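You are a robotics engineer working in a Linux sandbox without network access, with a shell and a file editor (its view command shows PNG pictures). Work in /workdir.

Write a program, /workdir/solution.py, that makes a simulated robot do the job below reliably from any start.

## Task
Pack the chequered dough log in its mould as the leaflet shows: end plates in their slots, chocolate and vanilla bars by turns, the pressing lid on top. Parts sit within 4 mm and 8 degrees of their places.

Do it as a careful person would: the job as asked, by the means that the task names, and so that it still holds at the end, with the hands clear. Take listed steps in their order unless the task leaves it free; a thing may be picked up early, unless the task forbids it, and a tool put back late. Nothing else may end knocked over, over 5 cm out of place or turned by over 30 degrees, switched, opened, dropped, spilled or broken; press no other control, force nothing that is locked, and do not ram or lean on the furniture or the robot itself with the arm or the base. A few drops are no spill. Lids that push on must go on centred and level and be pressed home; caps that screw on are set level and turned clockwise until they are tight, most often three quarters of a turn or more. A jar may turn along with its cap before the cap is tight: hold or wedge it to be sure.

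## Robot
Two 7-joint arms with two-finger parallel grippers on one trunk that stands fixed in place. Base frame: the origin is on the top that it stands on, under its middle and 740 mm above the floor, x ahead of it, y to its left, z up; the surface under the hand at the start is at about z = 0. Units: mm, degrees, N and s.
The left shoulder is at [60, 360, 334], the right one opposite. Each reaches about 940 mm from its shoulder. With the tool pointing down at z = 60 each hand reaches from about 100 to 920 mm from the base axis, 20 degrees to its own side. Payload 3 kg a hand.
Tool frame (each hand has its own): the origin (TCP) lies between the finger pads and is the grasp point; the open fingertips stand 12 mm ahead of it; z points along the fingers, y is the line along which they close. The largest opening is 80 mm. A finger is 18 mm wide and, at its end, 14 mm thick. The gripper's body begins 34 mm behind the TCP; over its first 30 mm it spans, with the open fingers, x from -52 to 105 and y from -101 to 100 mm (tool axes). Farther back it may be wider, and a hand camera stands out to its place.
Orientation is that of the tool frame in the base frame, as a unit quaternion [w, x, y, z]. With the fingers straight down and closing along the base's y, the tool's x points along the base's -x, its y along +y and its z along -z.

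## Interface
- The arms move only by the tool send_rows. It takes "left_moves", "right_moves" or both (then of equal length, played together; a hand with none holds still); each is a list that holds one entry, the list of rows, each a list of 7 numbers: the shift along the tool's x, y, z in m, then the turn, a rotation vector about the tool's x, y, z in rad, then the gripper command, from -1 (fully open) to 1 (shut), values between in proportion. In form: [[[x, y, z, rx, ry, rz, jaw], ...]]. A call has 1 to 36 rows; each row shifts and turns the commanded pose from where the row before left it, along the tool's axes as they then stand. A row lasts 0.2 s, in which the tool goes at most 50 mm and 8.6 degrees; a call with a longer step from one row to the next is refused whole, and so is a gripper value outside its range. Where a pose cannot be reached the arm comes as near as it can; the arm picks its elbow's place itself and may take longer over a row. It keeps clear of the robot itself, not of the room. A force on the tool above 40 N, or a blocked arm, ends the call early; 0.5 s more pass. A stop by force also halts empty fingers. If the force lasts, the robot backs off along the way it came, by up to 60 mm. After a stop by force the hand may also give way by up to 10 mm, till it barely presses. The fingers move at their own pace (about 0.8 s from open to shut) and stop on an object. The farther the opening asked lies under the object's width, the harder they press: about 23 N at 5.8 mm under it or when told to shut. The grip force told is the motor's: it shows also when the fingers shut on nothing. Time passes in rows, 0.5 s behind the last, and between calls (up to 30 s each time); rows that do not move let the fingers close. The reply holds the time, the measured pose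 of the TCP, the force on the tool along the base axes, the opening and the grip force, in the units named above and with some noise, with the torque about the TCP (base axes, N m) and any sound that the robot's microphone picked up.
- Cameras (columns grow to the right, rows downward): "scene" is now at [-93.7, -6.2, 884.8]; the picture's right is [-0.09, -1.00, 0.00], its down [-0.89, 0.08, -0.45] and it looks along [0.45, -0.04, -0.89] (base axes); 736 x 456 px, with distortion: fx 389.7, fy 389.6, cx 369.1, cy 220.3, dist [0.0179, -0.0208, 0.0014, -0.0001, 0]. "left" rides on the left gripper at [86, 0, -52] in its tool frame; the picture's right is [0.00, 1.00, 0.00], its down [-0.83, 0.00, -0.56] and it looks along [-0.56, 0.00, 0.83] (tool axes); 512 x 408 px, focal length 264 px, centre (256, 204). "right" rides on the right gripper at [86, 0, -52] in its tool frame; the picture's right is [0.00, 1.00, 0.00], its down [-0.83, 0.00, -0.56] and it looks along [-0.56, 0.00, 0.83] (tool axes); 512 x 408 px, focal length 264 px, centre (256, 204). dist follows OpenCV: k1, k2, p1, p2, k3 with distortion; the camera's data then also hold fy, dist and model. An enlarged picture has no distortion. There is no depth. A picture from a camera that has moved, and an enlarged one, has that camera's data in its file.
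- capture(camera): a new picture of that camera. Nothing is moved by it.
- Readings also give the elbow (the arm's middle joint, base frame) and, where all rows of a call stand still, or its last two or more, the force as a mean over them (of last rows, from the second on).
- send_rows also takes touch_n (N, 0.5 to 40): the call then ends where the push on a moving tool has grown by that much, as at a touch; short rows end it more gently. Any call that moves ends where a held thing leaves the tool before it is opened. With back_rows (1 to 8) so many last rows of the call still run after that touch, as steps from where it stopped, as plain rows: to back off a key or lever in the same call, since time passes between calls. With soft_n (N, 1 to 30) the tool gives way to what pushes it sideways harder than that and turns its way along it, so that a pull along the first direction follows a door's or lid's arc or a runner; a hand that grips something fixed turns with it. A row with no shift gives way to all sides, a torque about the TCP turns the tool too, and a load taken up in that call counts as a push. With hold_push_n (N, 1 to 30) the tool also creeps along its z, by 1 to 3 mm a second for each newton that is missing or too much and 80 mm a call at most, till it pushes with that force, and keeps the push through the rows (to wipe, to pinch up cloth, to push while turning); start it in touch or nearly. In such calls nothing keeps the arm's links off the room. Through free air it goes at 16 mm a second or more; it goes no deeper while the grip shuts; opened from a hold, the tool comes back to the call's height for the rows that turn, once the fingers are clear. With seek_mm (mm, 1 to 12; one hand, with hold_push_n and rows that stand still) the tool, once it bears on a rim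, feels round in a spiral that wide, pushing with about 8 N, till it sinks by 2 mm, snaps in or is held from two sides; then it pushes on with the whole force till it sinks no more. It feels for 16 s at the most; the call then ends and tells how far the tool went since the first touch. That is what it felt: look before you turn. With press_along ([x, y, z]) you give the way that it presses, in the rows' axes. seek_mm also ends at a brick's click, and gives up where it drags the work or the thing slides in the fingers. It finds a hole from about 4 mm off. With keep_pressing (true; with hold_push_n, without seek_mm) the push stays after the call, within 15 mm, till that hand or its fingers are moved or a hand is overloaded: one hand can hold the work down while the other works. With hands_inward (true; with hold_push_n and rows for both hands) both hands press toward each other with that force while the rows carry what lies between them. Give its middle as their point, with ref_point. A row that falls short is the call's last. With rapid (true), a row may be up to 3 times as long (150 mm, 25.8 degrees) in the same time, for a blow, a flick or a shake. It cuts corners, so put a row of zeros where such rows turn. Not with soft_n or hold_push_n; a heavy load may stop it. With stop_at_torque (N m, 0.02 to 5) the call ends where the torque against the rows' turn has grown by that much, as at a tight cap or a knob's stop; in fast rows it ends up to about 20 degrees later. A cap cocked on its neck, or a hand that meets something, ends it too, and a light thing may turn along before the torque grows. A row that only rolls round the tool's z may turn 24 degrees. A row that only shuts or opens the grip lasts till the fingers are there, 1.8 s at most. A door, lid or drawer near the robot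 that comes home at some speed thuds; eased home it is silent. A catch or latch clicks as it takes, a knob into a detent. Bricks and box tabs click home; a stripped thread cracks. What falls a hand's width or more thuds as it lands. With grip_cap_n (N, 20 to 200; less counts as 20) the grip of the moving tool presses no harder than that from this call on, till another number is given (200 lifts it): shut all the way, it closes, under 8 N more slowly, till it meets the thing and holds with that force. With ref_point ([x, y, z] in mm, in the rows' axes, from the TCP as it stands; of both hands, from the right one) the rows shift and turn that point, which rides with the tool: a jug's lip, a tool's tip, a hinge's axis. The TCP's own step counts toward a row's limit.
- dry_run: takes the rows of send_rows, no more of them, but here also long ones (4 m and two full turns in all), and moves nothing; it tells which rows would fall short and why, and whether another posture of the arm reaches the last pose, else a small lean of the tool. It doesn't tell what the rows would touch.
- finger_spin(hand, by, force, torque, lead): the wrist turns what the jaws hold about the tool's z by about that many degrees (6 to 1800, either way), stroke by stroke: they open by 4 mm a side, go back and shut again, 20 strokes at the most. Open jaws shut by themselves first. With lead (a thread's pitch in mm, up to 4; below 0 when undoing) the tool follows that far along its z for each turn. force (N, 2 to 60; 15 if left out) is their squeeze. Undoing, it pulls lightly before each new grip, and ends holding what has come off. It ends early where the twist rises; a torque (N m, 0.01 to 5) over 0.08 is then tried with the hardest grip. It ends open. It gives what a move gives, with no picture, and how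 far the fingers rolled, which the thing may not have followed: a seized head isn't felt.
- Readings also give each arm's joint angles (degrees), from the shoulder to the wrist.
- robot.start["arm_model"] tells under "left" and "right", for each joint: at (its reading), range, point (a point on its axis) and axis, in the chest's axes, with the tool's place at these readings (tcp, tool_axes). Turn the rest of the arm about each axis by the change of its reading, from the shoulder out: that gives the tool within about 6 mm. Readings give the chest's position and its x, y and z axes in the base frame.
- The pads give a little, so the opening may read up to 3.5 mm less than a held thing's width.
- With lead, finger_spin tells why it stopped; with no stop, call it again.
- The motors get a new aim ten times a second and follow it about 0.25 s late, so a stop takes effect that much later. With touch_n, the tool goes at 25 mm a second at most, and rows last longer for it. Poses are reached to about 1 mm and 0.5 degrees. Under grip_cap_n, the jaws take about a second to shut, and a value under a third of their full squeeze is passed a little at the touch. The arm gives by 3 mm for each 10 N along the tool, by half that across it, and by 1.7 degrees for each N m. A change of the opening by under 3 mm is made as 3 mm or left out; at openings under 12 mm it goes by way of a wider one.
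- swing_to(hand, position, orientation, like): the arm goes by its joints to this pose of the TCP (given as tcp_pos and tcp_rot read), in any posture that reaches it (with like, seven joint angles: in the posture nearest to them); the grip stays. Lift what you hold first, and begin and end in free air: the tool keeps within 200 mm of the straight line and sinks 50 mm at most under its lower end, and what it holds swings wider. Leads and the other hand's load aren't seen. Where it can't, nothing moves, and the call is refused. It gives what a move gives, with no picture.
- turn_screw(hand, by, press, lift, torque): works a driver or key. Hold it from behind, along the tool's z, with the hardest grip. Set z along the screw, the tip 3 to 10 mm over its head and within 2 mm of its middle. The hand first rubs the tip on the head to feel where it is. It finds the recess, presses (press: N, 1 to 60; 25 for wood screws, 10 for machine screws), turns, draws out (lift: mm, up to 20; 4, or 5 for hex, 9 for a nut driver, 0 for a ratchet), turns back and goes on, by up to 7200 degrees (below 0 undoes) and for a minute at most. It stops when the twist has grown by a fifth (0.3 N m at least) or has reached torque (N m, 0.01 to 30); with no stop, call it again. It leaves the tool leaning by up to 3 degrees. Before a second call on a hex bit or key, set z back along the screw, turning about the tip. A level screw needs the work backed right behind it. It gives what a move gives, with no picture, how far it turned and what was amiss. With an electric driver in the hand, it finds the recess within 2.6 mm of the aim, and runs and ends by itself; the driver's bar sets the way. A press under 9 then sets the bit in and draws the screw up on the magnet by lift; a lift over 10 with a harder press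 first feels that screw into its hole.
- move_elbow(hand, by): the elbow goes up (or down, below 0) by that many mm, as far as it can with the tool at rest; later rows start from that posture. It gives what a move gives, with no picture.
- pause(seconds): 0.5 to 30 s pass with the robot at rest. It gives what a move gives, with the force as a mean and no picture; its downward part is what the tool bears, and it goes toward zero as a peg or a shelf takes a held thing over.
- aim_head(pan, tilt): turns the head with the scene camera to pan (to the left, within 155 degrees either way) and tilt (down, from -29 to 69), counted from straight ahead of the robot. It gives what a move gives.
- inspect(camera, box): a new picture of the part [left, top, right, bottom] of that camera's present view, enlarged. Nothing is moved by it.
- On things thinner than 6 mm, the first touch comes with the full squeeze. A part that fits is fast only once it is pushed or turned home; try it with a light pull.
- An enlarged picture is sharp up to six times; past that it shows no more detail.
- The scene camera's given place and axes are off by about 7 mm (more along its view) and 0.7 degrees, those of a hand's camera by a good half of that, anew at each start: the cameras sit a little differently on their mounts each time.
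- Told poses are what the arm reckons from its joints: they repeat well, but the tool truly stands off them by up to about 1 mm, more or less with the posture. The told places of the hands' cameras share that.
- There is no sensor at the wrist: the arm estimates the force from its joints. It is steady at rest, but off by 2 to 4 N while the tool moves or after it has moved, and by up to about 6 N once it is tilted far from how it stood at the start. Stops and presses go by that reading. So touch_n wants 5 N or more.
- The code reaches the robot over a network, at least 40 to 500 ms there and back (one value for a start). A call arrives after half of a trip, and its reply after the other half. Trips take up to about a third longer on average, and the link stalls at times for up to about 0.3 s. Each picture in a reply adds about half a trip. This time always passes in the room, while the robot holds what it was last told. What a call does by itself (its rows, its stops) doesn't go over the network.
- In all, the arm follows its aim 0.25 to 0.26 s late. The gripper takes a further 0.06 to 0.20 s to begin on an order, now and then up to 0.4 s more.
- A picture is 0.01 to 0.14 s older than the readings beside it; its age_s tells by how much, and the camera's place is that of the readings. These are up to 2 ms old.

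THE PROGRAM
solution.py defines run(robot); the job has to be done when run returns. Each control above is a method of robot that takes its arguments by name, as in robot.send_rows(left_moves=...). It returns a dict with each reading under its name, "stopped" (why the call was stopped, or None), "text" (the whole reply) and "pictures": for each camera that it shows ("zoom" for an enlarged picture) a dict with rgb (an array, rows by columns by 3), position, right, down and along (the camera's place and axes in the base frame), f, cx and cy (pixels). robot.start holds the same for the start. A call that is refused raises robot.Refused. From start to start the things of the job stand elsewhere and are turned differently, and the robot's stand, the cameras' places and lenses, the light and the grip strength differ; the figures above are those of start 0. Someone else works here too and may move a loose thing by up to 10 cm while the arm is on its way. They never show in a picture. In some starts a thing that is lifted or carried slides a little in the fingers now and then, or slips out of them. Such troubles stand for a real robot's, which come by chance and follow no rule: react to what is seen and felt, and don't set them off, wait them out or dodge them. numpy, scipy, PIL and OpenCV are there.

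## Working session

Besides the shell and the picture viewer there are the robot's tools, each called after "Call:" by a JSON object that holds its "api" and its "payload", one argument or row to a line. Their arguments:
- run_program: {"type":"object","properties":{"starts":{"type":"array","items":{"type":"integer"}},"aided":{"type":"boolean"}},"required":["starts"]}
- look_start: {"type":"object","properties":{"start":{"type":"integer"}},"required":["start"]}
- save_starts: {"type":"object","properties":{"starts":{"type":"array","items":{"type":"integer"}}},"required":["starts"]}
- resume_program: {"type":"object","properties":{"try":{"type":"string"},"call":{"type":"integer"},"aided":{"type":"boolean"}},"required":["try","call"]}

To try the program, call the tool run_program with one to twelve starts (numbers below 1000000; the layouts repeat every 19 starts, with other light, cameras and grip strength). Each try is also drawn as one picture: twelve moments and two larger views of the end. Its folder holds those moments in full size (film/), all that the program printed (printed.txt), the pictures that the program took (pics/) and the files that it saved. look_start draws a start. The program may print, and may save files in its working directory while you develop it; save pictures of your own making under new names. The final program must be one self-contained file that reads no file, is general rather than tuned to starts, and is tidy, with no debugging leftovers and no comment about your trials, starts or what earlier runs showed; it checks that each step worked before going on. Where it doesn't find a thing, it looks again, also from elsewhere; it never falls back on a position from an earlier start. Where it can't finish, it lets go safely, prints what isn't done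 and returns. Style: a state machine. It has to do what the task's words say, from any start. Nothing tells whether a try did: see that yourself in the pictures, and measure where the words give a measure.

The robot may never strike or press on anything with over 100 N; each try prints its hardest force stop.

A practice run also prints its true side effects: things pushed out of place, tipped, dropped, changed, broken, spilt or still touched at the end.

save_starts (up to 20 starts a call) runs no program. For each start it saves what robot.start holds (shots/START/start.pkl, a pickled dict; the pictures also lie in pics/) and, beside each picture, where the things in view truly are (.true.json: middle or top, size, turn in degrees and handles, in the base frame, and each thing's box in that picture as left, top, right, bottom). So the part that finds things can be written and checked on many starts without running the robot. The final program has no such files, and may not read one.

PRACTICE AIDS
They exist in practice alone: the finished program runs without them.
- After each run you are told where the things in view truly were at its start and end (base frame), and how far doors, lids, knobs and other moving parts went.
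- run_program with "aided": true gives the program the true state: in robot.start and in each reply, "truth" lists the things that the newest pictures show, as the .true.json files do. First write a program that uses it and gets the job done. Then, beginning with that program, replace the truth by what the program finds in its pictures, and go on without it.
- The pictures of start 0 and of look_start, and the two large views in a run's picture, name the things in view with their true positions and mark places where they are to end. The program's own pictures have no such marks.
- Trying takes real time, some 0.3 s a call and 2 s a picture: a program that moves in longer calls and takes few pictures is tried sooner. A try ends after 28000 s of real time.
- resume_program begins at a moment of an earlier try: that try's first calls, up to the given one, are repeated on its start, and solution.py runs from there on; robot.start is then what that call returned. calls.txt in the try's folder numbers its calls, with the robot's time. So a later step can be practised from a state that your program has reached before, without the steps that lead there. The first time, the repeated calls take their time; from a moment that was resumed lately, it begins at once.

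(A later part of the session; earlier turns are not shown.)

```bash
cd /workdir && ls runs/017_start4 | head -20 && cut -c1-220 runs/017_start4/log.txt | head -110
```

```text
calls.txt
film
film.png
fits.pkl
log.txt
pics
printed.txt
solution.py
v009.jpg
v014.jpg
v025.jpg
v037.jpg
v044.jpg
v051.jpg
v054.jpg
v060.jpg
v064.jpg
v080.jpg
v087.jpg
v097.jpg
get_bearings #0 t=0 cpu=1 None
   v9 settle mould 0.91 at [370.7  52.2  -5.4] moved [ 2.2 -0.7 -5.4 -0.  -0.   0.1]  
   v9 settle leaflet 0.54 at [556.9  28.1  -3.5] moved [ 4.1 -4.9 -3.5  0.   0.   1.5]  
   #12 swing right [-47. -23.  98. 131.  31.  50. 111.] off 1.3
   #13 r to [370.7  52.2 220. ] off [ 0.  -0.3 -1.3] [ 0.3 -0.1 -0.1] F [-1.4, -0.6, 1.2] w 80.1 0.0
   #15 r to [370.7  52.2 160. ] off [-0.6 -0.   0.7] [-0.2  0.3  0.6] F [-0.4, -1.5, 0.0] w 80.1 0.0
   #17 r to [370.7  52.2 170. ] off [-0.4  0.1  0.5] [ 0.3 -0.  -0.1] F [-0.5, -0.4, 0.2] w 80.1 0.1
   v14 settle mould 0.63 at [370.8  49.6  -1. ] moved [-2.6 -0.1  4.4  0.   0.  -0.1] err [ 0.8 -0.4 -1. ] 0.0 tilt 0.0/0 
   v14 correct_camera mould 0.92 at [370.2  50.1   0. ] moved [ 0.5  0.6  0.  -0.   0.   0.2] err [0.2 0.1 0. ] 0.2 tilt 0.0/0 [ 0.2 -1.5 -1.9 -0.5  0.1 -0.1]
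   #23 swing left [-11. -16.  57. 146.  19.  44. -49.] off 2.4
   #24 l to [370.2  50.1 220. ] off [-0.3  0.   0.2] [-0.   0.2 -0.3] F [0.9, 0.8, 0.6] w 80.1 0.1
   #26 l to [370.2  50.1 160. ] off [-0.1  0.3 -0.2] [ 0.  -0.2  0.1] F [-0.3, -0.1, 0.9] w 80.1 0.0
   #28 l to [370.2  50.1 170. ] off [ 0.4 -0.4 -1.2] [-0.3  0.2  0. ] F [-1.5, 1.7, -0.6] w 80.1 0.1
   v25 settle mould 0.42 at [370.1  48.9   3.7] moved [-1.2  0.1  3.7 -0.  -0.  -0.5] err [ 0.1 -1.1  3.7] -0.3 tilt 0.0/0 
   v25 correct_camera mould 0.92 at [370.7  49.2  -0. ] moved [ 0.3 -0.7  0.  -0.   0.   0.1] err [ 0.7 -0.8 -0. ] -0.2 tilt 0.0/0 [ 0.6 -1.   5.9  0.  -0.   0. ]
   v9 correct_camera mould 0.92 at [370.7  49.2  -0. ] moved [-0.  0. -0. -0. -0.  0.] err [ 0.7 -0.8 -0. ] -0.2 tilt 0.0/0 [-1.1 -2.9 -4.7 -0.   0.2  0.2]
   v9 settle leaflet 0.66 at [552.7  27.6   0.5] moved [ 0.6 -4.3  4.  -0.  -0.  -2.1]  
   v9 settle pressing lid 0.36 at [444.6 642.1  28. ] moved [ 0.6 -0.9 -0.   1.7  0.1 -0. ] err [ 28.6 776.1  -0. ] -6.0 tilt 1.7/0 
   v9 settle end plate 0.90 at [ 401.2 -249.    51. ] moved [ 0.9 -1.3 -0.  -2.7  0.2 -0.4] err [ 3.2 -3.  -0. ] -0.4 tilt 2.8/0 
   v9 settle end plate 0.92 at [ 461.4 -243.2   51. ] moved [-3.3 -1.1 -0.  -3.9  0.2 -0.6] err [ 3.4 -3.2 -0. ] -0.6 tilt 3.9/0 
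   v9 settle vanilla bar 1.00 at [ 253.2 -107.4   19. ] moved [-0.5  1.3 -0.   2.5 -0.   3.6] err [ 0.2 -0.4 -0. ] -0.4 tilt 2.5/0 
   v9 settle vanilla bar 0.92 at [ 285.8 -229.6   19. ] moved [-1.9  2.6 -0.  -0.6  0.  -2.7] err [-0.2 -0.6 -0. ] -0.7 tilt 0.6/0 
   v9 settle vanilla bar 0.92 at [ 280.8 -175.8   19. ] moved [-0.2  0.2 -0.  -0.1  0.  -2.7] err [-0.2 -0.8 -0. ] -0.7 tilt 0.1/0 
   v9 settle vanilla bar 0.94 at [ 230.3 -332.3    9. ] moved [  2.6  -5.2 -10.    2.3  -0.   -2.3] err [ 2.3 -3.3 -8. ] -4.3 tilt 2.3/11 
   v9 settle chocolate bar 1.00 at [351.2 305.1  19. ] moved [-1.9 -0.3  0.   1.  -0.   2.9] err [ 1.2 -0.9  0. ] -0.1 tilt 1.0/0 
   v9 settle chocolate bar 0.92 at [392.7 225.9  19. ] moved [-4.   0.7  0.   0.7 -0.  -2.4] err [ 0.7 -1.1  0. ] -0.4 tilt 0.7/0 
   v9 settle chocolate bar 1.00 at [286.8 293.1  19. ] moved [-0.6  1.1  0.  -0.1 -0.   3.1] err [ 1.8 -0.9  0. ] 0.1 tilt 0.1/0 
   v9 settle chocolate bar 0.75 at [485.6 324.1  19.4] moved [-1.8 -3.8  0.4  2.6  9.9 -0.1] err [ 0.6 -2.9  1.4] -0.9 tilt 10.2/12 
   v9 settle chocolate bar 0.82 at [224.3 182.2  19. ] moved [ 2.2 -6.   0.   0.1 -0.   7. ] err [1.3 0.2 1. ] -4.0 tilt 0.1/8 
search #29 t=54 cpu=21 None
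   v37 settle pressing lid 0.34 at [444.5 642.1  28. ] moved [ 0.5 -0.9 -0.   1.1  0.1  0. ] err [ 28.5 776.1  -0. ] -6.0 tilt 1.1/0 
   v37 settle pressing lid 0.15 at [ 207.  -455.7   28. ] moved [-0.1  3.1 -0.   0.3 -0.   0.3] err [-209.  -321.7   -0. ] -85.7 tilt 0.3/0 
   #40 swing right [ -2. -42.  27. 154.  20.  67. 101.] off 0.2
   v44 settle end plate 0.91 at [ 399.5 -248.7   47.9] moved [ 0.5  1.8 -3.   2.9  0.1  0.1] err [ 1.5 -2.7 -3.1] -0.3 tilt 0.3/0 
   v44 settle end plate 0.94 at [ 461.8 -244.5   38. ] moved [ -1.2   0.7 -13.    0.6   4.   -0.5] err [  3.8  -4.5 -13. ] -1.4 tilt 5.3/0 
   v44 settle vanilla bar 1.00 at [ 228.9 -329.6   18.2] moved [ 0.6  3.4  9.   6.  -6.2  4.6] err [ 0.9 -0.6  1.2] -0.3 tilt 10.4/11 
   v44 settle pressing lid 0.82 at [ 415.5 -134.9   29.8] moved [-2.2 -3.6  1.8  1.2 -0.7 -4.2] err [-0.5 -0.9  1.8] -0.2 tilt 1.4/0 
choose #44 t=88 cpu=28 None
   plan ('right', array([ 461.8, -244.5,   38. ]), array([ 0.,  0., 33.,  0.,  0.,  0.]), 15, 0)
approach #44 t=88 cpu=28 end plate 1
   #48 swing right [  6. -27.  16. 158.   3.  47. -76.] off 1.0
   #49 r to [ 408.  -233.6  258. ] off [ 0.   0.  -0.2] [-0.   0.   0.2] F [-0.4, -0.5, 0.2] w 0.0 27.8
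   #50 r to [ 408.  -233.6  257.8] off [ 0.   0.  -0.1] [0. 0. 0.] F [-0.3, -0.5, 0.2] w 15.0 0.0
   v51 settle end plate 0.92 at [ 459.8 -240.    41. ] moved [ 4.3  1.4  3.4  0.4 -8.2  1.6] err [  1.8  -0.  -10. ] 0.7 tilt 4.9/0 
   dry every row is in reach
   #53 r to [ 456.5 -245.9  118.7] off [-0.1  0.2 -0.2] [-0.4  0.3  0.1] F [-1.6, -0.2, 0.5] w 15.0 0.1
   v54 settle end plate 0.66 at [ 459.1 -241.4   50.5] moved [-0.6  0.3  9.6  2.3  3.8 -1.3] err [ 1.1 -1.4 -0.5] -0.7 tilt 0.6/0 
grasp #54 t=108 cpu=29 end plate 1
   #55 r to [ 458.6 -241.6  108.5] off [-0.7 -0.4 -0. ] [ 0.  -0.2 -0.1] F [-0.9, -0.1, 1.3] w 15.0 0.0
   #56 r to [ 458.8 -241.5   83.5] off [0.4 0.1 0.2] [ 0.1 -0.3 -0.2] F [-0.6, 1.0, 0.2] w 15.0 0.1
   #57 r to [ 459.2 -241.4   83.7] off [-0.3  0.1  0. ] [-0.   0.2  0.1] F [-1.3, 0.5, 0.6] w 4.4 41.4
   #58 r to [ 458.7 -241.6  103.5] off [0.3 0.1 0.5] [ 0.1 -0.1 -0.1] F [-1.6, -0.1, -0.5] w 4.4 41.3
   #59 r to [ 458.7 -241.6  196.1] off [ 0.2 -0.5 -0. ] [0.2 0.3 0. ] F [-0.7, -0.1, -0.2] w 4.4 40.5
   v60 settle_held end plate 0.99 at [ 459.  -241.8  163.3] moved [ 0.1 -0.   0.2  0.2  1.2  0.2] err [ 0.  -0.8  0.3] 0.5 tilt 0.8/0 
bring #60 t=117 cpu=29 end plate 1
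   #61 r to [371.3 -15.4 195.8] off [-0.5  0.4 -2. ] [-0.1 -0.1 -0.2] F [0.1, -0.2, -0.3] w 4.4 40.7
   #62 r to [371.3 -15.4 165.8] off [ 0.1 -0.3  1.1] [-0.3 -0.1  0.4] F [-0.8, -0.5, 0.5] w 4.4 40.6
   #63 r to [371.3 -15.4 165.8] off [ 0.  -0.4 -0.6] [ 0.4  0.  -0.2] F [-0.6, -0.1, 0.0] w 4.4 40.9
   v64 settle_held end plate 1.00 at [370.3 -15.4 133.4] moved [ 0.2 -0.   0.9  0.   0.   0. ] err [ 0.3 -0.4  0.4] 0.6 tilt 0.3/1 
   v64 fit mould 0.94 at [370.1  50.1   0. ] moved [0.9 0.7 0.  0.  0.  0.4] err [0.1 0.1 0. ] 0.2 tilt 0.0/0 
lower #64 t=124 cpu=29 end plate 1
   #65 r to [371.3 -14.6 165.2] off [ 0.   0.3 -0.1] [-0.3 -0.1  0. ] F [-0.1, -0.1, 0.4] w 4.4 41.4
   #66 r to [371.3 -14.6 165.2] off [0.2 0.3 0. ] [ 0.2 -0.1 -0.1] F [0.3, -0.1, 0.3] w 4.4 41.2
   #67 r to [371.3 -14.6 165.2] off [0.1 0.2 0.4] [-0.3  0.5  0. ] F [0.7, -0.2, -0.3] w 4.4 40.4
   #68 r to [371.3 -14.6 106.9] off [0.2 0.1 0. ] [ 0.2 -0.1 -0. ] F [-0.7, 0.2, 0.6] w 4.4 41.0
   #69 r to [371.3 -14.6 106.9] off [ 0.3 -0.   0. ] [ 0.1 -0.1 -0. ] F [-0.8, 0.2, 0.4] w 4.4 41.3
   STOPPED send_rows stopped in row 1 (right hand): the force on the tool changed by as much as was asked; the commanded pose now lies on the row's line, as far along as the tool got
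   #70 r to [371.3 -14.6  93.9] off [0.1 0.2 0.2] [-0.3 -0.2  0. ] F [0.4, 0.2, 0.5] w 4.4 40.8
  !! Setback("stopped in row 1 (right hand): the force on the tool changed by as much as was asked; the commanded pose now lies on the row's line, as far along as the tool got")
recover #70 t=135 cpu=29 end plate 1
   #71 r to [371.4 -14.4 200. ] off [-0.5  0.   0.2] [-0.   0.1 -0. ] F [-0.4, -1.2, 0.3] w 4.4 41.0
search #71 t=137 cpu=29 end plate 1
   v80 settle vanilla bar 0.89 at [ 226.8 -328.9   18.3] moved [-1.1  1.9 -0.   0.5 -0.  -0.5] err [-1.2  0.1  1.3] -0.7 tilt 10.8/11 
   v80 settle end plate 0.28 at [ 254.8 -194.7   50.6] moved [ 2.5 -6.2 -0.4  1.7  9.8 -5.8] err [-144.2   51.3   -0.4] -77.7 tilt 10.0/0 
   v80 settle end plate 0.43 at [ 422.2 -256.7   51. ] moved [ 4.   0.6  0.  -0.5  0.1 -6.3] err [ 23.2 -10.7   0. ] -54.3 tilt 0.5/0 
   v80 settle end plate 0.46 at [375.3 -91.6  51.9] moved [-4.9  0.4  0.9 -5.  10.1  0.4] err [-23.7 154.4   0.9] -72.0 tilt 11.3/0 
   v80 settle end plate 0.46 at [305.2 -92.5  53.6] moved [-15.    0.6   2.6   0.2  10.   -5.1] err [-93.8 153.5   2.6] -89.1 tilt 10.0/0 
   v80 settle end plate 0.39 at [ 312.3 -119.8   51. ] moved [ 0.  -2.3  0.   0.8  0.  -0.5] err [-86.7 126.2   0. ] -0.5 tilt 0.8/0 
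   v80 settle end plate 0.42 at [ 244.7 -138.3   50.1] moved [ 4.8 -1.3 -0.9  2.8 10.   1.3] err [-154.3  107.7   -0.9] -58.5 tilt 10.4/0 
   v80 settle end plate 0.46 at [ 282.4 -192.7   52.4] moved [-8.  -1.   1.4  3.9  9.9 -9.2] err [-116.6   53.3    1.4] 87.0 tilt 10.6/0 
   v80 settle end plate 0.46 at [ 246.8 -116.3   51. ] moved [ 6.8  3.7  0.  -3.3  0.1 -6.8] err [-152.2  129.7    0. ] 77.2 tilt 3.3/0 
   #83 swing right [ -2. -42.  27. 154.  20.  67. 101.] off 0.1
   v87 settle vanilla bar 1.00 at [ 229.8 -327.6   21.4] moved [ 3.4 -0.5  2.8  1.6 -0.7  0.7] err [1.8 1.4 4.4] -0.2 tilt 12.5/11 
   v87 settle end plate 0.55 at [ 360.6 -340.5   52.9] moved [-0.6 -0.5  1.9 -0.9 -4.7  7.2] err [-38.4 -94.5   1.9] 7.2 tilt 4.7/0 
   v87 settle end plate 0.53 at [ 360.  -447.1   48.4] moved [ 2.7 -0.9 -2.6 -0.8 -2.2  4. ] err [ -39.  -201.1   -2.6] 16.0 tilt 2.3/0 
   v87 settle end plate 0.52 at [ 357.6 -398.3   50.3] moved [ 0.9  2.8 -0.7  1.3 -3.8 -0.4] err [ -41.4 -152.3   -0.7] -24.5 tilt 4.0/0 
   v87 settle end plate 0.54 at [ 359.8 -509.    51.2] moved [  1.1  -0.1   0.2  -3.6 -10.1   9.1] err [ -39.2 -263.     0.2] 21.5 tilt 10.7/0 
   v87 settle end plate 0.43 at [ 378.8 -294.4   50.6] moved [ -7.  -12.7  -0.4  -1.5   0.9  10.8] err [-20.2 -48.4  -0.4] -61.3 tilt 1.8/0 
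   v87 settle end plate 0.46 at [ 377.6 -267.4   41.3] moved [-6.3 -4.6 -9.7  0.7 -0.7  6.2] err [-21.4 -21.4  -9.7] -53.8 tilt 1.0/0 
   v87 settle end plate 0.48 at [ 277.  -192.    52.4] moved [-3.  -2.   1.4  1.6 16.7  2.3] err [-122.    54.     1.4] 86.6 tilt 16.8/0 
   v87 settle end plate 0.47 at [ 311.8 -138.1   51.3] moved [ 8.3  1.6  0.3 -1.1 12.8 -5.8] err [-87.2 107.9   0.3] 54.0 tilt 12.9/0 
   #93 swing left [ -2. -42.  27. 154.  20.  67. 101.] off 0.2
   v97 settle chocolate bar 1.00 at [350.6 304.3  21.4] moved [-0.8  0.6  2.4 -1.   1.   0.1] err [ 0.6 -1.7  2.4] 0.1 tilt 1.0/0 
   v97 settle chocolate bar 0.94 at [486.  325.3  18.1] moved [ 1.3  0.5 -1.   1.9 -1.9  0.7] err [ 1.  -1.7  0.1] -0.3 tilt 9.2/12 
   v97 settle chocolate bar 0.95 at [225.1 182.2  21.6] moved [ 0.  -0.8  2.6 -1.9 -6.7  4. ] err [2.1 0.2 3.6] 0.1 tilt 7.0/8 
   v97 settle end plate 0.58 at [366.4 257.6  50.7] moved [ 7.9  2.8 -0.3 -0.1  7.3  2.4] err [-32.6 503.6  -0.3] 2.4 tilt 7.3/0 
   v97 settle end plate 0.54 at [432.1 198.5  51.4] moved [-0.3 -8.7  0.4  1.3  8.5 10.8] err [ 33.1 444.5   0.4] 82.9 tilt 8.6/0 
   v97 settle end plate 0.14 at [409.9 206.7  48.8] moved [-3.1  1.1 -2.2 -1.8  3.9  1.3] err [ 10.9 452.7  -2.2] 13.2 tilt 4.3/0 
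   #102 swing right [ 66. -79. -45. 159. -44.  94.  51.] off 4.0
   v106 settle end plate 0.92 at [ 400.3 -245.3   44.7] moved [ 3.3 -1.1 -3.2 -1.2 -0.3 -0.3] err [ 1.3  0.7 -6.3] -0.6 tilt 1.1/0 
   v106 settle end plate 0.91 at [ 400.3 -245.3   47.7] moved [ 4.6 -0.8 -3.3  0.8  0.5 -0.4] err [ 1.3  0.7 -3.3] -0.4 tilt 0.9/0 
   v106 settle end plate 0.58 at [ 443.4 -330.    52.9] moved [-6.6  0.   1.9  0.4  3.9 10.9] err [ 44.4 -84.    1.9] -85.0 tilt 4.0/0 
choose #106 t=193 cpu=41 end plate 1
   plan ('right', array([ 443.4, -330. ,   52.9]), array([ 0.,  0., 33.,  0.,  0.,  0.]), 15, 0)
approach #106 t=193 cpu=41 end plate 1
   #108 swing right [  1. -20.   9. 148.   4.  56.  -5.] off 0.5
   #109 r to [ 451.5 -290.1  275.8] off [ 0.2 -0.4  0.5] [ 0.1  0.1 -0. ] F [0.1, -0.4, -0.8] w 4.4 41.1
   #110 r to [ 451.7 -290.5  276.3] off [0. 0. 0.] [0. 0. 0.] F [0.1, -0.4, -0.5] w 15.4 0.0
   v111 settle end plate 0.00 at [ 443.4 -330.    52.9] moved [0. 0. 0. 0. 0. 0.] err [ 44.4 -84.    1.9] -85.0 tilt 4.0/0 
   v111 settle end plate 0.99 at [ 399.9 -243.7   44.6] moved [ 1.7  0.2 -0.1  1.  -0.9  0.6] err [ 0.9  2.3 -6.4] -0.0 tilt 1.0/0 
```

```bash
cd /workdir && ls && wc -l src/*.py dev/*.py && cat build.sh && cat src/a_*.py src/b_*.py
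```

```text
__pycache__
build.sh
dev
pics
runs
shots
solution.py
src
start0
   229 src/a_geometry.py
   138 src/b_shapes.py
   253 src/c_vision.py
    91 src/d_bench.py
   117 src/e_arm.py
   156 src/f_plan.py
   248 src/g_job.py
    30 dev/common.py
    74 dev/debug.py
    22 dev/e1.py
    18 dev/e10.py
    29 dev/e11.py
    24 dev/e2.py
    53 dev/e3.py
    26 dev/e4.py
    37 dev/e5.py
    29 dev/e6.py
    36 dev/e7.py
    43 dev/e8.py
    36 dev/e9.py
   100 dev/kin.py
    78 dev/lib0.py
    13 dev/meas.py
    92 dev/meas2.py
    53 dev/p1.py
    19 dev/p2.py
    23 dev/p3.py
     6 dev/s0.py
    16 dev/s1.py
    22 dev/s2.py
    16 dev/s3.py
     5 dev/s4.py
    19 dev/t1.py
     8 dev/tile.py
    16 dev/top.py
    23 dev/v1.py
    24 dev/v2.py
  2222 total
cd /workdir; if [ "$1" = final ]; then cat src/*.py > solution.py; else cat src/*.py dev/debug.py > solution.py; fi; python -m py_compile solution.py && wc -l solution.py
"""Packs the chequered dough log: two end plates, nine bars by turns, then the pressing lid.

Lengths are in mm, angles in degrees. Poses are 4 x 4 matrices in the base frame.
"""
import collections
import functools
import itertools

import cv2
import numpy as np
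from scipy.spatial import ConvexHull
from scipy.spatial.transform import Rotation

X, Y, Z = np.eye(3)
SIGNS = (-1, 1)


# ---------------------------------------------------------------- geometry

def unit(v):
    v = np.asarray(v, float)
    return v / np.maximum(np.linalg.norm(v, axis=-1, keepdims=True), 1e-12)


def dot(a, b):
    return np.sum(a * b, axis=-1)


def apply(R, v):
    return np.einsum('...ij,...j->...i', R, v)


def turn(axis, degrees):
    """Rotation matrix (or a stack of them) about a unit axis."""
    K, a = np.cross(np.eye(3), axis), np.radians(degrees)[..., None, None]
    return np.eye(3) + np.sin(a) * K + (1 - np.cos(a)) * (K @ K)


def turn_vector(R):
    return Rotation.from_matrix(R).as_rotvec(degrees=True)


def turn_by(vector):
    return Rotation.from_rotvec(vector, degrees=True).as_matrix()


def angle_about(axis, a, b):
    """The turn about an axis that takes direction a to direction b."""
    return np.degrees(np.arctan2(dot(axis, np.cross(a, b)), dot(a, b) - dot(axis, a) * dot(axis, b)))


def frame(p=(0, 0, 0), R=np.eye(3)):
    T = np.eye(4)
    T[:3, :3], T[:3, 3] = R, p
    return T


def flat(x, y, z, yaw=0.0):
    return frame((x, y, z), turn(Z, yaw))


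def inverse(T):
    return frame(-T[:3, :3].T @ T[:3, 3], T[:3, :3].T)


def carry(T, points):
    return np.asarray(points, float) @ T[:3, :3].T + T[:3, 3]


def raised(T, by):
    return frame((0, 0, by)) @ T


def at_height(T, z):
    return raised(T, z - T[2, 3])


def yaw_of(T):
    return angle_about(Z, X, T[:3, 0])


def tilt_of(T):
    return np.degrees(np.arccos(min(1.0, abs(T[2, 2]))))


def apart(A, B):
    """Distance and angle between two poses."""
    return np.linalg.norm(A[:3, 3] - B[:3, 3]), np.linalg.norm(turn_vector(A[:3, :3].T @ B[:3, :3]))


def glide(way, step=25.0, twist=7.5):
    """Poses in even, straight steps through the corners of a way, without its first."""
    poses = []
    for A, B in zip(way, way[1:]):
        spin, shift = turn_vector(A[:3, :3].T @ B[:3, :3]), B[:3, 3] - A[:3, 3]
        n = int(np.ceil(max(np.linalg.norm(shift) / step, np.linalg.norm(spin) / twist, 1)))
        poses += [frame(A[:3, 3] + shift * s, A[:3, :3] @ turn_by(spin * s)) for s in np.arange(1, n + 1) / n]
    return poses


DOWNWARD = frame(R=np.diag([-1.0, 1, -1]))
HALF_TURN = flat(0, 0, 0, 180)


def nearest_twin(pose, to):
    """Of a pose and the same turned end for end, the one that is turned more like another."""
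    return min(pose, pose @ HALF_TURN, key=lambda twin: apart(twin, to)[1])


class Boxes:
    """A set of boxes, each with a pose and half sizes: the bulk of things, to keep clear of."""

    def __init__(self, poses=(), halves=()):
        self.poses, self.halves = np.reshape(poses, (-1, 4, 4)), np.reshape(halves, (-1, 3))

    @classmethod
    def spanning(cls, *spans):
        """Boxes from their (low, high) along x, y and z."""
        spans = np.array(spans, float)
        return cls([frame(s.mean(1)) for s in spans], np.ptp(spans, axis=2) / 2)

    def __add__(self, other):
        return Boxes(np.concatenate([self.poses, other.poses]), np.concatenate([self.halves, other.halves]))

    def at(self, *poses):
        """A copy of these boxes at each of the poses."""
        return Boxes(np.array(poses)[:, None] @ self.poses, np.tile(self.halves, (len(poses), 1)))

    @property
    def corners(self):
        local = self.halves[:, None] * list(itertools.product(SIGNS, repeat=3))
        return (apply(self.poses[:, None, :3, :3], local) + self.poses[:, None, :3, 3]).reshape(-1, 3)

    def grown(self, by):
        return Boxes(self.poses, self.halves + by)

    def distance(self, points):
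        """From each point to the nearest box."""
        local = np.einsum('bji,...bj->...bi', self.poses[:, :3, :3], points[..., None, :] - self.poses[:, :3, 3])
        return np.linalg.norm(np.maximum(np.abs(local) - self.halves, 0), axis=-1).min(-1, initial=1e3)

    def gap(self, other, far=60.0):
        """The least gap to other boxes by their separating planes, below 0 where they overlap."""
        offset = other.poses[None, :, :3, 3] - self.poses[:, None, :3, 3]
        reach = np.linalg.norm(self.halves, axis=1)[:, None] + np.linalg.norm(other.halves, axis=1)
        i, j = np.nonzero(np.linalg.norm(offset, axis=2) - reach < far)
        A, B = self.poses[i, :3, :3], other.poses[j, :3, :3]
        a, b = A.swapaxes(1, 2), B.swapaxes(1, 2)
        crossed = np.cross(a[:, :, None], b[:, None]).reshape(-1, 9, 3)
        crossed = np.where(np.linalg.norm(crossed, axis=2, keepdims=True) > 1e-3, unit(crossed), a[:, :1])
        n = np.concatenate([a, b, crossed], 1)
        gaps = np.abs(apply(n, offset[i, j])) - apply(np.abs(n @ A), self.halves[i]) - apply(np.abs(n @ B), other.halves[j])
        return gaps.max(1, initial=-1e3).min(initial=far)


def two_turns(w1, w2, a, b, sign):
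    """Angles about the square axes w2, then w1, that take vector a to vector b."""
    s, t = dot(w1, b), dot(w2, a)
    with np.errstate(invalid='ignore'):
        u = sign * np.sqrt(dot(a, a) - s * s - t * t)
    c = s[..., None] * w1 + t[..., None] * w2 + u[..., None] * np.cross(w1, w2)
    return angle_about(w1, c, b), angle_about(w2, a, c)


class Kinematics:
    """Forward and inverse kinematics of one arm, from the robot's own description."""

    def __init__(self, model, chest):
        self.at = np.array(model['at'], float)
        self.low, self.high = np.array(model['range'], float).T
        self.point = np.array(model['point'], float) + chest
        self.axis = unit(model['axis'])
        self.tcp = np.array(model['tcp'], float) + chest
        self.tool = Rotation.from_matrix(np.array(model['tool_axes'], float).T).as_matrix()

    def forward(self, q):
        """Joint points, joint axes, TCP and tool axes for a stack of postures."""
        q = np.atleast_2d(q)
        R, t = np.tile(np.eye(3), (len(q), 1, 1)), np.zeros((len(q), 3))
        points, axes = [], []
        for j in range(7):
            points.append(R @ self.point[j] + t)
            axes.append(R @ self.axis[j])
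            R = R @ turn(self.axis[j], q[:, j] - self.at[j])
            t = points[-1] - R @ self.point[j]
        return np.stack(points, 1), np.stack(axes, 1), R @ self.tcp + t, R @ self.tool

    def poses(self, q):
        return [frame(p, R) for p, R in zip(*self.forward(q)[2:])]

    def postures(self, T, step=5.0):
        """All postures within the joint ranges that reach a pose, for each step of the last joint."""
        w, (S, E, W, F) = self.axis, self.point[[1, 3, 5, 6]]
        R = T[:3, :3] @ self.tool.T
        d7 = np.arange(self.low[6], self.high[6], step) - self.at[6]
        G = R @ turn(w[6], -d7)
        wrist = T[:3, 3] + R @ (F - self.tcp) + G @ (W - F)
        a, b = np.linalg.norm(S - E), np.linalg.norm(W - E)
        cosine = (a * a + b * b - dot(wrist - S, wrist - S)) / (2 * a * b)
        ok = np.abs(cosine) < 1
        d7, G, wrist = d7[ok], G[ok], wrist[ok]
        bend = angle_about(w[3], S - E, W - E)
        d4 = np.sign(bend) * np.degrees(np.arccos(cosine[ok])) - bend
        R4 = turn(w[3], d4)
        shoulder = E - W + apply(R4.swapaxes(1, 2), S - E)
        found = []
        for flip in SIGNS:
            d5, d6 = two_turns(w[4], w[5], apply(G.swapaxes(1, 2), S - wrist), shoulder, flip)
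            rest = G @ (R4 @ turn(w[4], np.nan_to_num(d5)) @ turn(w[5], np.nan_to_num(d6))).swapaxes(1, 2)
            for side in SIGNS:
                d1, d2 = two_turns(w[0], w[1], w[2], rest @ w[2], side)
                first = turn(w[0], np.nan_to_num(d1)) @ turn(w[1], np.nan_to_num(d2))
                d3 = angle_about(w[2], w[1], first.swapaxes(1, 2) @ rest @ w[1])
                found.append(np.stack([d1, d2, d3, d4, d5, d6, d7], 1) + self.at)
        middle = (self.low + self.high) / 2
        q = (np.concatenate(found) - middle + 180) % 360 - 180 + middle
        return q[self.slack(q) > 0]

    def slack(self, q):
        """Degrees to the nearest joint limit."""
        return np.minimum(q - self.low, self.high - q).min(-1)

    def step(self, chain, T):
        """The least joint motion that takes the tool of each chain (as forward gives them) to a near pose."""
        points, axes, tcp, tool = chain
        spin = np.cross(tool.swapaxes(1, 2), T[:3, :3].T).sum(1) / 2
        miss = np.hstack([(T[:3, 3] - tcp) / 300, spin])
        J = np.concatenate([np.cross(axes, tcp[:, None] - points) / 300, axes], 2)
        return np.degrees(J @ np.linalg.solve(J.swapaxes(1, 2) @ J + 1e-4 * np.eye(6), miss[..., None]))[..., 0]


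# ---------------------------------------------------------------- the things of the job

def block(*spans, bevel=0.0):
    """Corners of a box from its (low, high) along x, y and z, with all edges bevelled."""
    spans = np.array(spans, float)
    half = np.ptp(spans, axis=1) / 2 - bevel * (1 - np.eye(3))
    return np.concatenate([spans.mean(1) + half * s for s in itertools.product(SIGNS, repeat=3)])


def faces_of(corners):
    """The planes (outward normal, offset) that bound a convex solid."""
    return np.unique(ConvexHull(corners).equations.round(7) + 0.0, axis=0)


class Edges:
    """Evenly spread points on the edges of convex solids, each with the two faces that meet there."""

    def __init__(self, solids, spacing):
        rows = []
        for corners in solids:
            faces = faces_of(corners)
            on = np.abs(corners @ faces[:, :3].T + faces[:, 3]) < 1e-3
            for i, j in itertools.combinations(range(len(faces)), 2):
                ends, along = corners[on[:, i] & on[:, j]], unit(np.cross(faces[i, :3], faces[j, :3]))
                length = np.ptp(ends @ along) if len(ends) else 0
                n = int(length / spacing + 0.6)
                rows += [(ends[np.argmin(ends @ along)] + along * length * (k + 0.5) / n, along, faces[i, :3], faces[j, :3])
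                         for k in range(n)]
        self.point, self.along, self.first, self.second = np.array(rows).swapaxes(0, 1)

    def facing(self, eye):
        """How far an eye (or each of a stack) stands before the first and the second face."""
        return [eye @ n.T - dot(n, self.point) for n in (self.first, self.second)]


class Shape:
    """A kind of thing.

    solids: its convex pieces; bulk: boxes round them; outline: a plain solid, or several, to search by;
    tint: the mix of log red, green and blue in which it stands out; creases: whether inner edges show well;
    rests: the poses that it lies in on the bench, but for its place and yaw.
    """

    def __init__(self, name, solids, bulk, outline=None, tint=None, creases=False, spacing=3.0, rests=(np.eye(4),)):
        self.name, self.bulk, self.tint, self.creases, self.rests = name, Boxes.spanning(*bulk), tint, creases, rests
        self.faces = [faces_of(s) for s in solids]
        self.edges = Edges(solids, spacing)
        self.outline = Edges(outline or [block(*bulk[0])], 7 * spacing)


class Thing:
    """A shape at a pose."""

    def __init__(self, shape, pose):
        self.shape, self.pose = shape, pose

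    @property
    def bulk(self):
        return self.shape.bulk.at(self.pose)

    def hides(self, points, eye, skin):
        """Which of the points this thing, grown by skin, hides from an eye."""
        local, origin = carry(inverse(self.pose), points), carry(inverse(self.pose), eye)
        hidden = np.zeros(len(points), bool)
        for faces in self.shape.faces:
            start = local @ faces[:, :3].T + faces[:, 3] - skin
            rate = (origin - local) @ faces[:, :3].T
            meet = -start / np.where(np.abs(rate) < 1e-9, 1e-9, rate)
            hidden |= np.where(rate < 0, meet, 0).max(1).clip(0) < np.where(rate < 0, 1, meet).min(1).clip(None, 1)
        return hidden


BAR_LENGTH, BAR_SIDE = 120.0, 18.0
FLOOR, RIM = 20.0, 86.0                      # the mould's floor and the tops of its posts
WALL, SLOT, GAP = 28.0, 64.5, 24.0           # from its middle to the walls, the slots and the posts' inner ends
LANE = 18.7                                  # from its middle to that of a side bar
PLATE_HEIGHT, LID_HEIGHT = 82.0, 36.0
BOARD = 10.0                                 # the thickness of the boards that the parts are laid out on


def bar_shape(name, tint):
    span = (-BAR_LENGTH / 2, BAR_LENGTH / 2), *[(-BAR_SIDE / 2, BAR_SIDE / 2)] * 2
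    return Shape(name, [block(*span, bevel=1.5)], [span], tint=tint, rests=[flat(0, 0, BOARD + BAR_SIDE / 2)])


def plate_shape():
    h = PLATE_HEIGHT / 2
    span = (-32.5, 32.5), (-2.5, 2.5), (-h, h)
    solid = np.concatenate([block(*span[:2], (2.5 - h, h - 2.5)), block((-31.3, 31.3), (-1.3, 1.3), span[2])])
    return Shape('end plate', [solid], [span], tint=(-0.5, 0, 0.5), rests=[flat(0, 0, BOARD + h)])


def lid_shape():
    h = LID_HEIGHT / 2
    slab, handle = ((-60, 60), (-27, 27), (-h, 8 - h)), ((-30, 30), (-8, 8), (6 - h, h))
    return Shape('pressing lid', [block(*slab, bevel=0.8), block(*handle, bevel=2.0)], [slab, handle],
                 outline=[block(*slab[:2], (7 - h, 8 - h))], tint=(0.6, 0.4, 0), creases=True, rests=[flat(0, 0, BOARD + h)])


def mould_shape():
    base = (-90, 90), (-55, 55), (0, FLOOR)
    solids, bulk = [block(*base)], [base]
    for a, b in itertools.product(SIGNS, repeat=2):
        for ends, face in (((GAP, SLOT - 3), WALL), ((SLOT - 3, SLOT + 3), WALL + 5), ((SLOT + 3, 80), WALL)):
            section = (face, FLOOR + 0.2), (face, RIM - 3), (face + 2, RIM), (44, RIM), (44, FLOOR + 0.2)
            solids.append(np.array([(a * x, b * y, z) for x in ends for y, z in section], float))
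        bulk.append((sorted((a * GAP, a * 80)), sorted((b * WALL, b * 44)), (FLOOR, RIM)))
    return Shape('mould', solids, bulk, outline=[block(*span) for span in bulk], creases=True, spacing=4.0)


def leaflet_shape():
    """A leaning sheet, with the middle of its lower edge as origin and its back to y."""
    lean, span = frame(R=turn(X, -27.3)), ((-210, 210), (0, 3), (0, 297))
    sheet = carry(lean, block(*span))
    shape = Shape('leaflet', [sheet], [((-210, 210), (130, 193), (0, 240))], outline=[sheet], creases=True, spacing=6.0)
    shape.bulk += Boxes.spanning(span).at(lean)
    return shape


@functools.cache
def hand_shape(opening):
    """The gripper in its tool frame; of its solids only the fingers show in its camera."""
    fingers = [((-10.5, 10.5), sorted((s * opening / 2, s * (opening / 2 + thickness))), along)
               for s in SIGNS for thickness, along in ((14, (-5, 12)), (26, (-34, -5)))]
    body = [((-20, 20), (-103, 103), (-50, -34)), ((-25, 25), (-104, 104), (-105, -50)), ((-32, 32), (-70, 70), (-105, -50)),
            ((-52, -30), (-16, 16), (-80, -44)), ((-45, 45), (-45, 45), (-200, -105))]
    camera = [((30, 85), (-24, 24), (-95, -59)), ((85, 105), (-24, 24), (-95, -47))]
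    return Shape('hand', [block(*span) for span in fingers], fingers + body + camera)


def bulk_of(things):
    return sum((thing.bulk for thing in things), Boxes())


CHOCOLATE, VANILLA = bar_shape('chocolate bar', (1.2, -1.5, 0)), bar_shape('vanilla bar', (-0.6, 1.8, -0.7))
PLATE, LID, MOULD, LEAFLET = plate_shape(), lid_shape(), mould_shape(), leaflet_shape()
```

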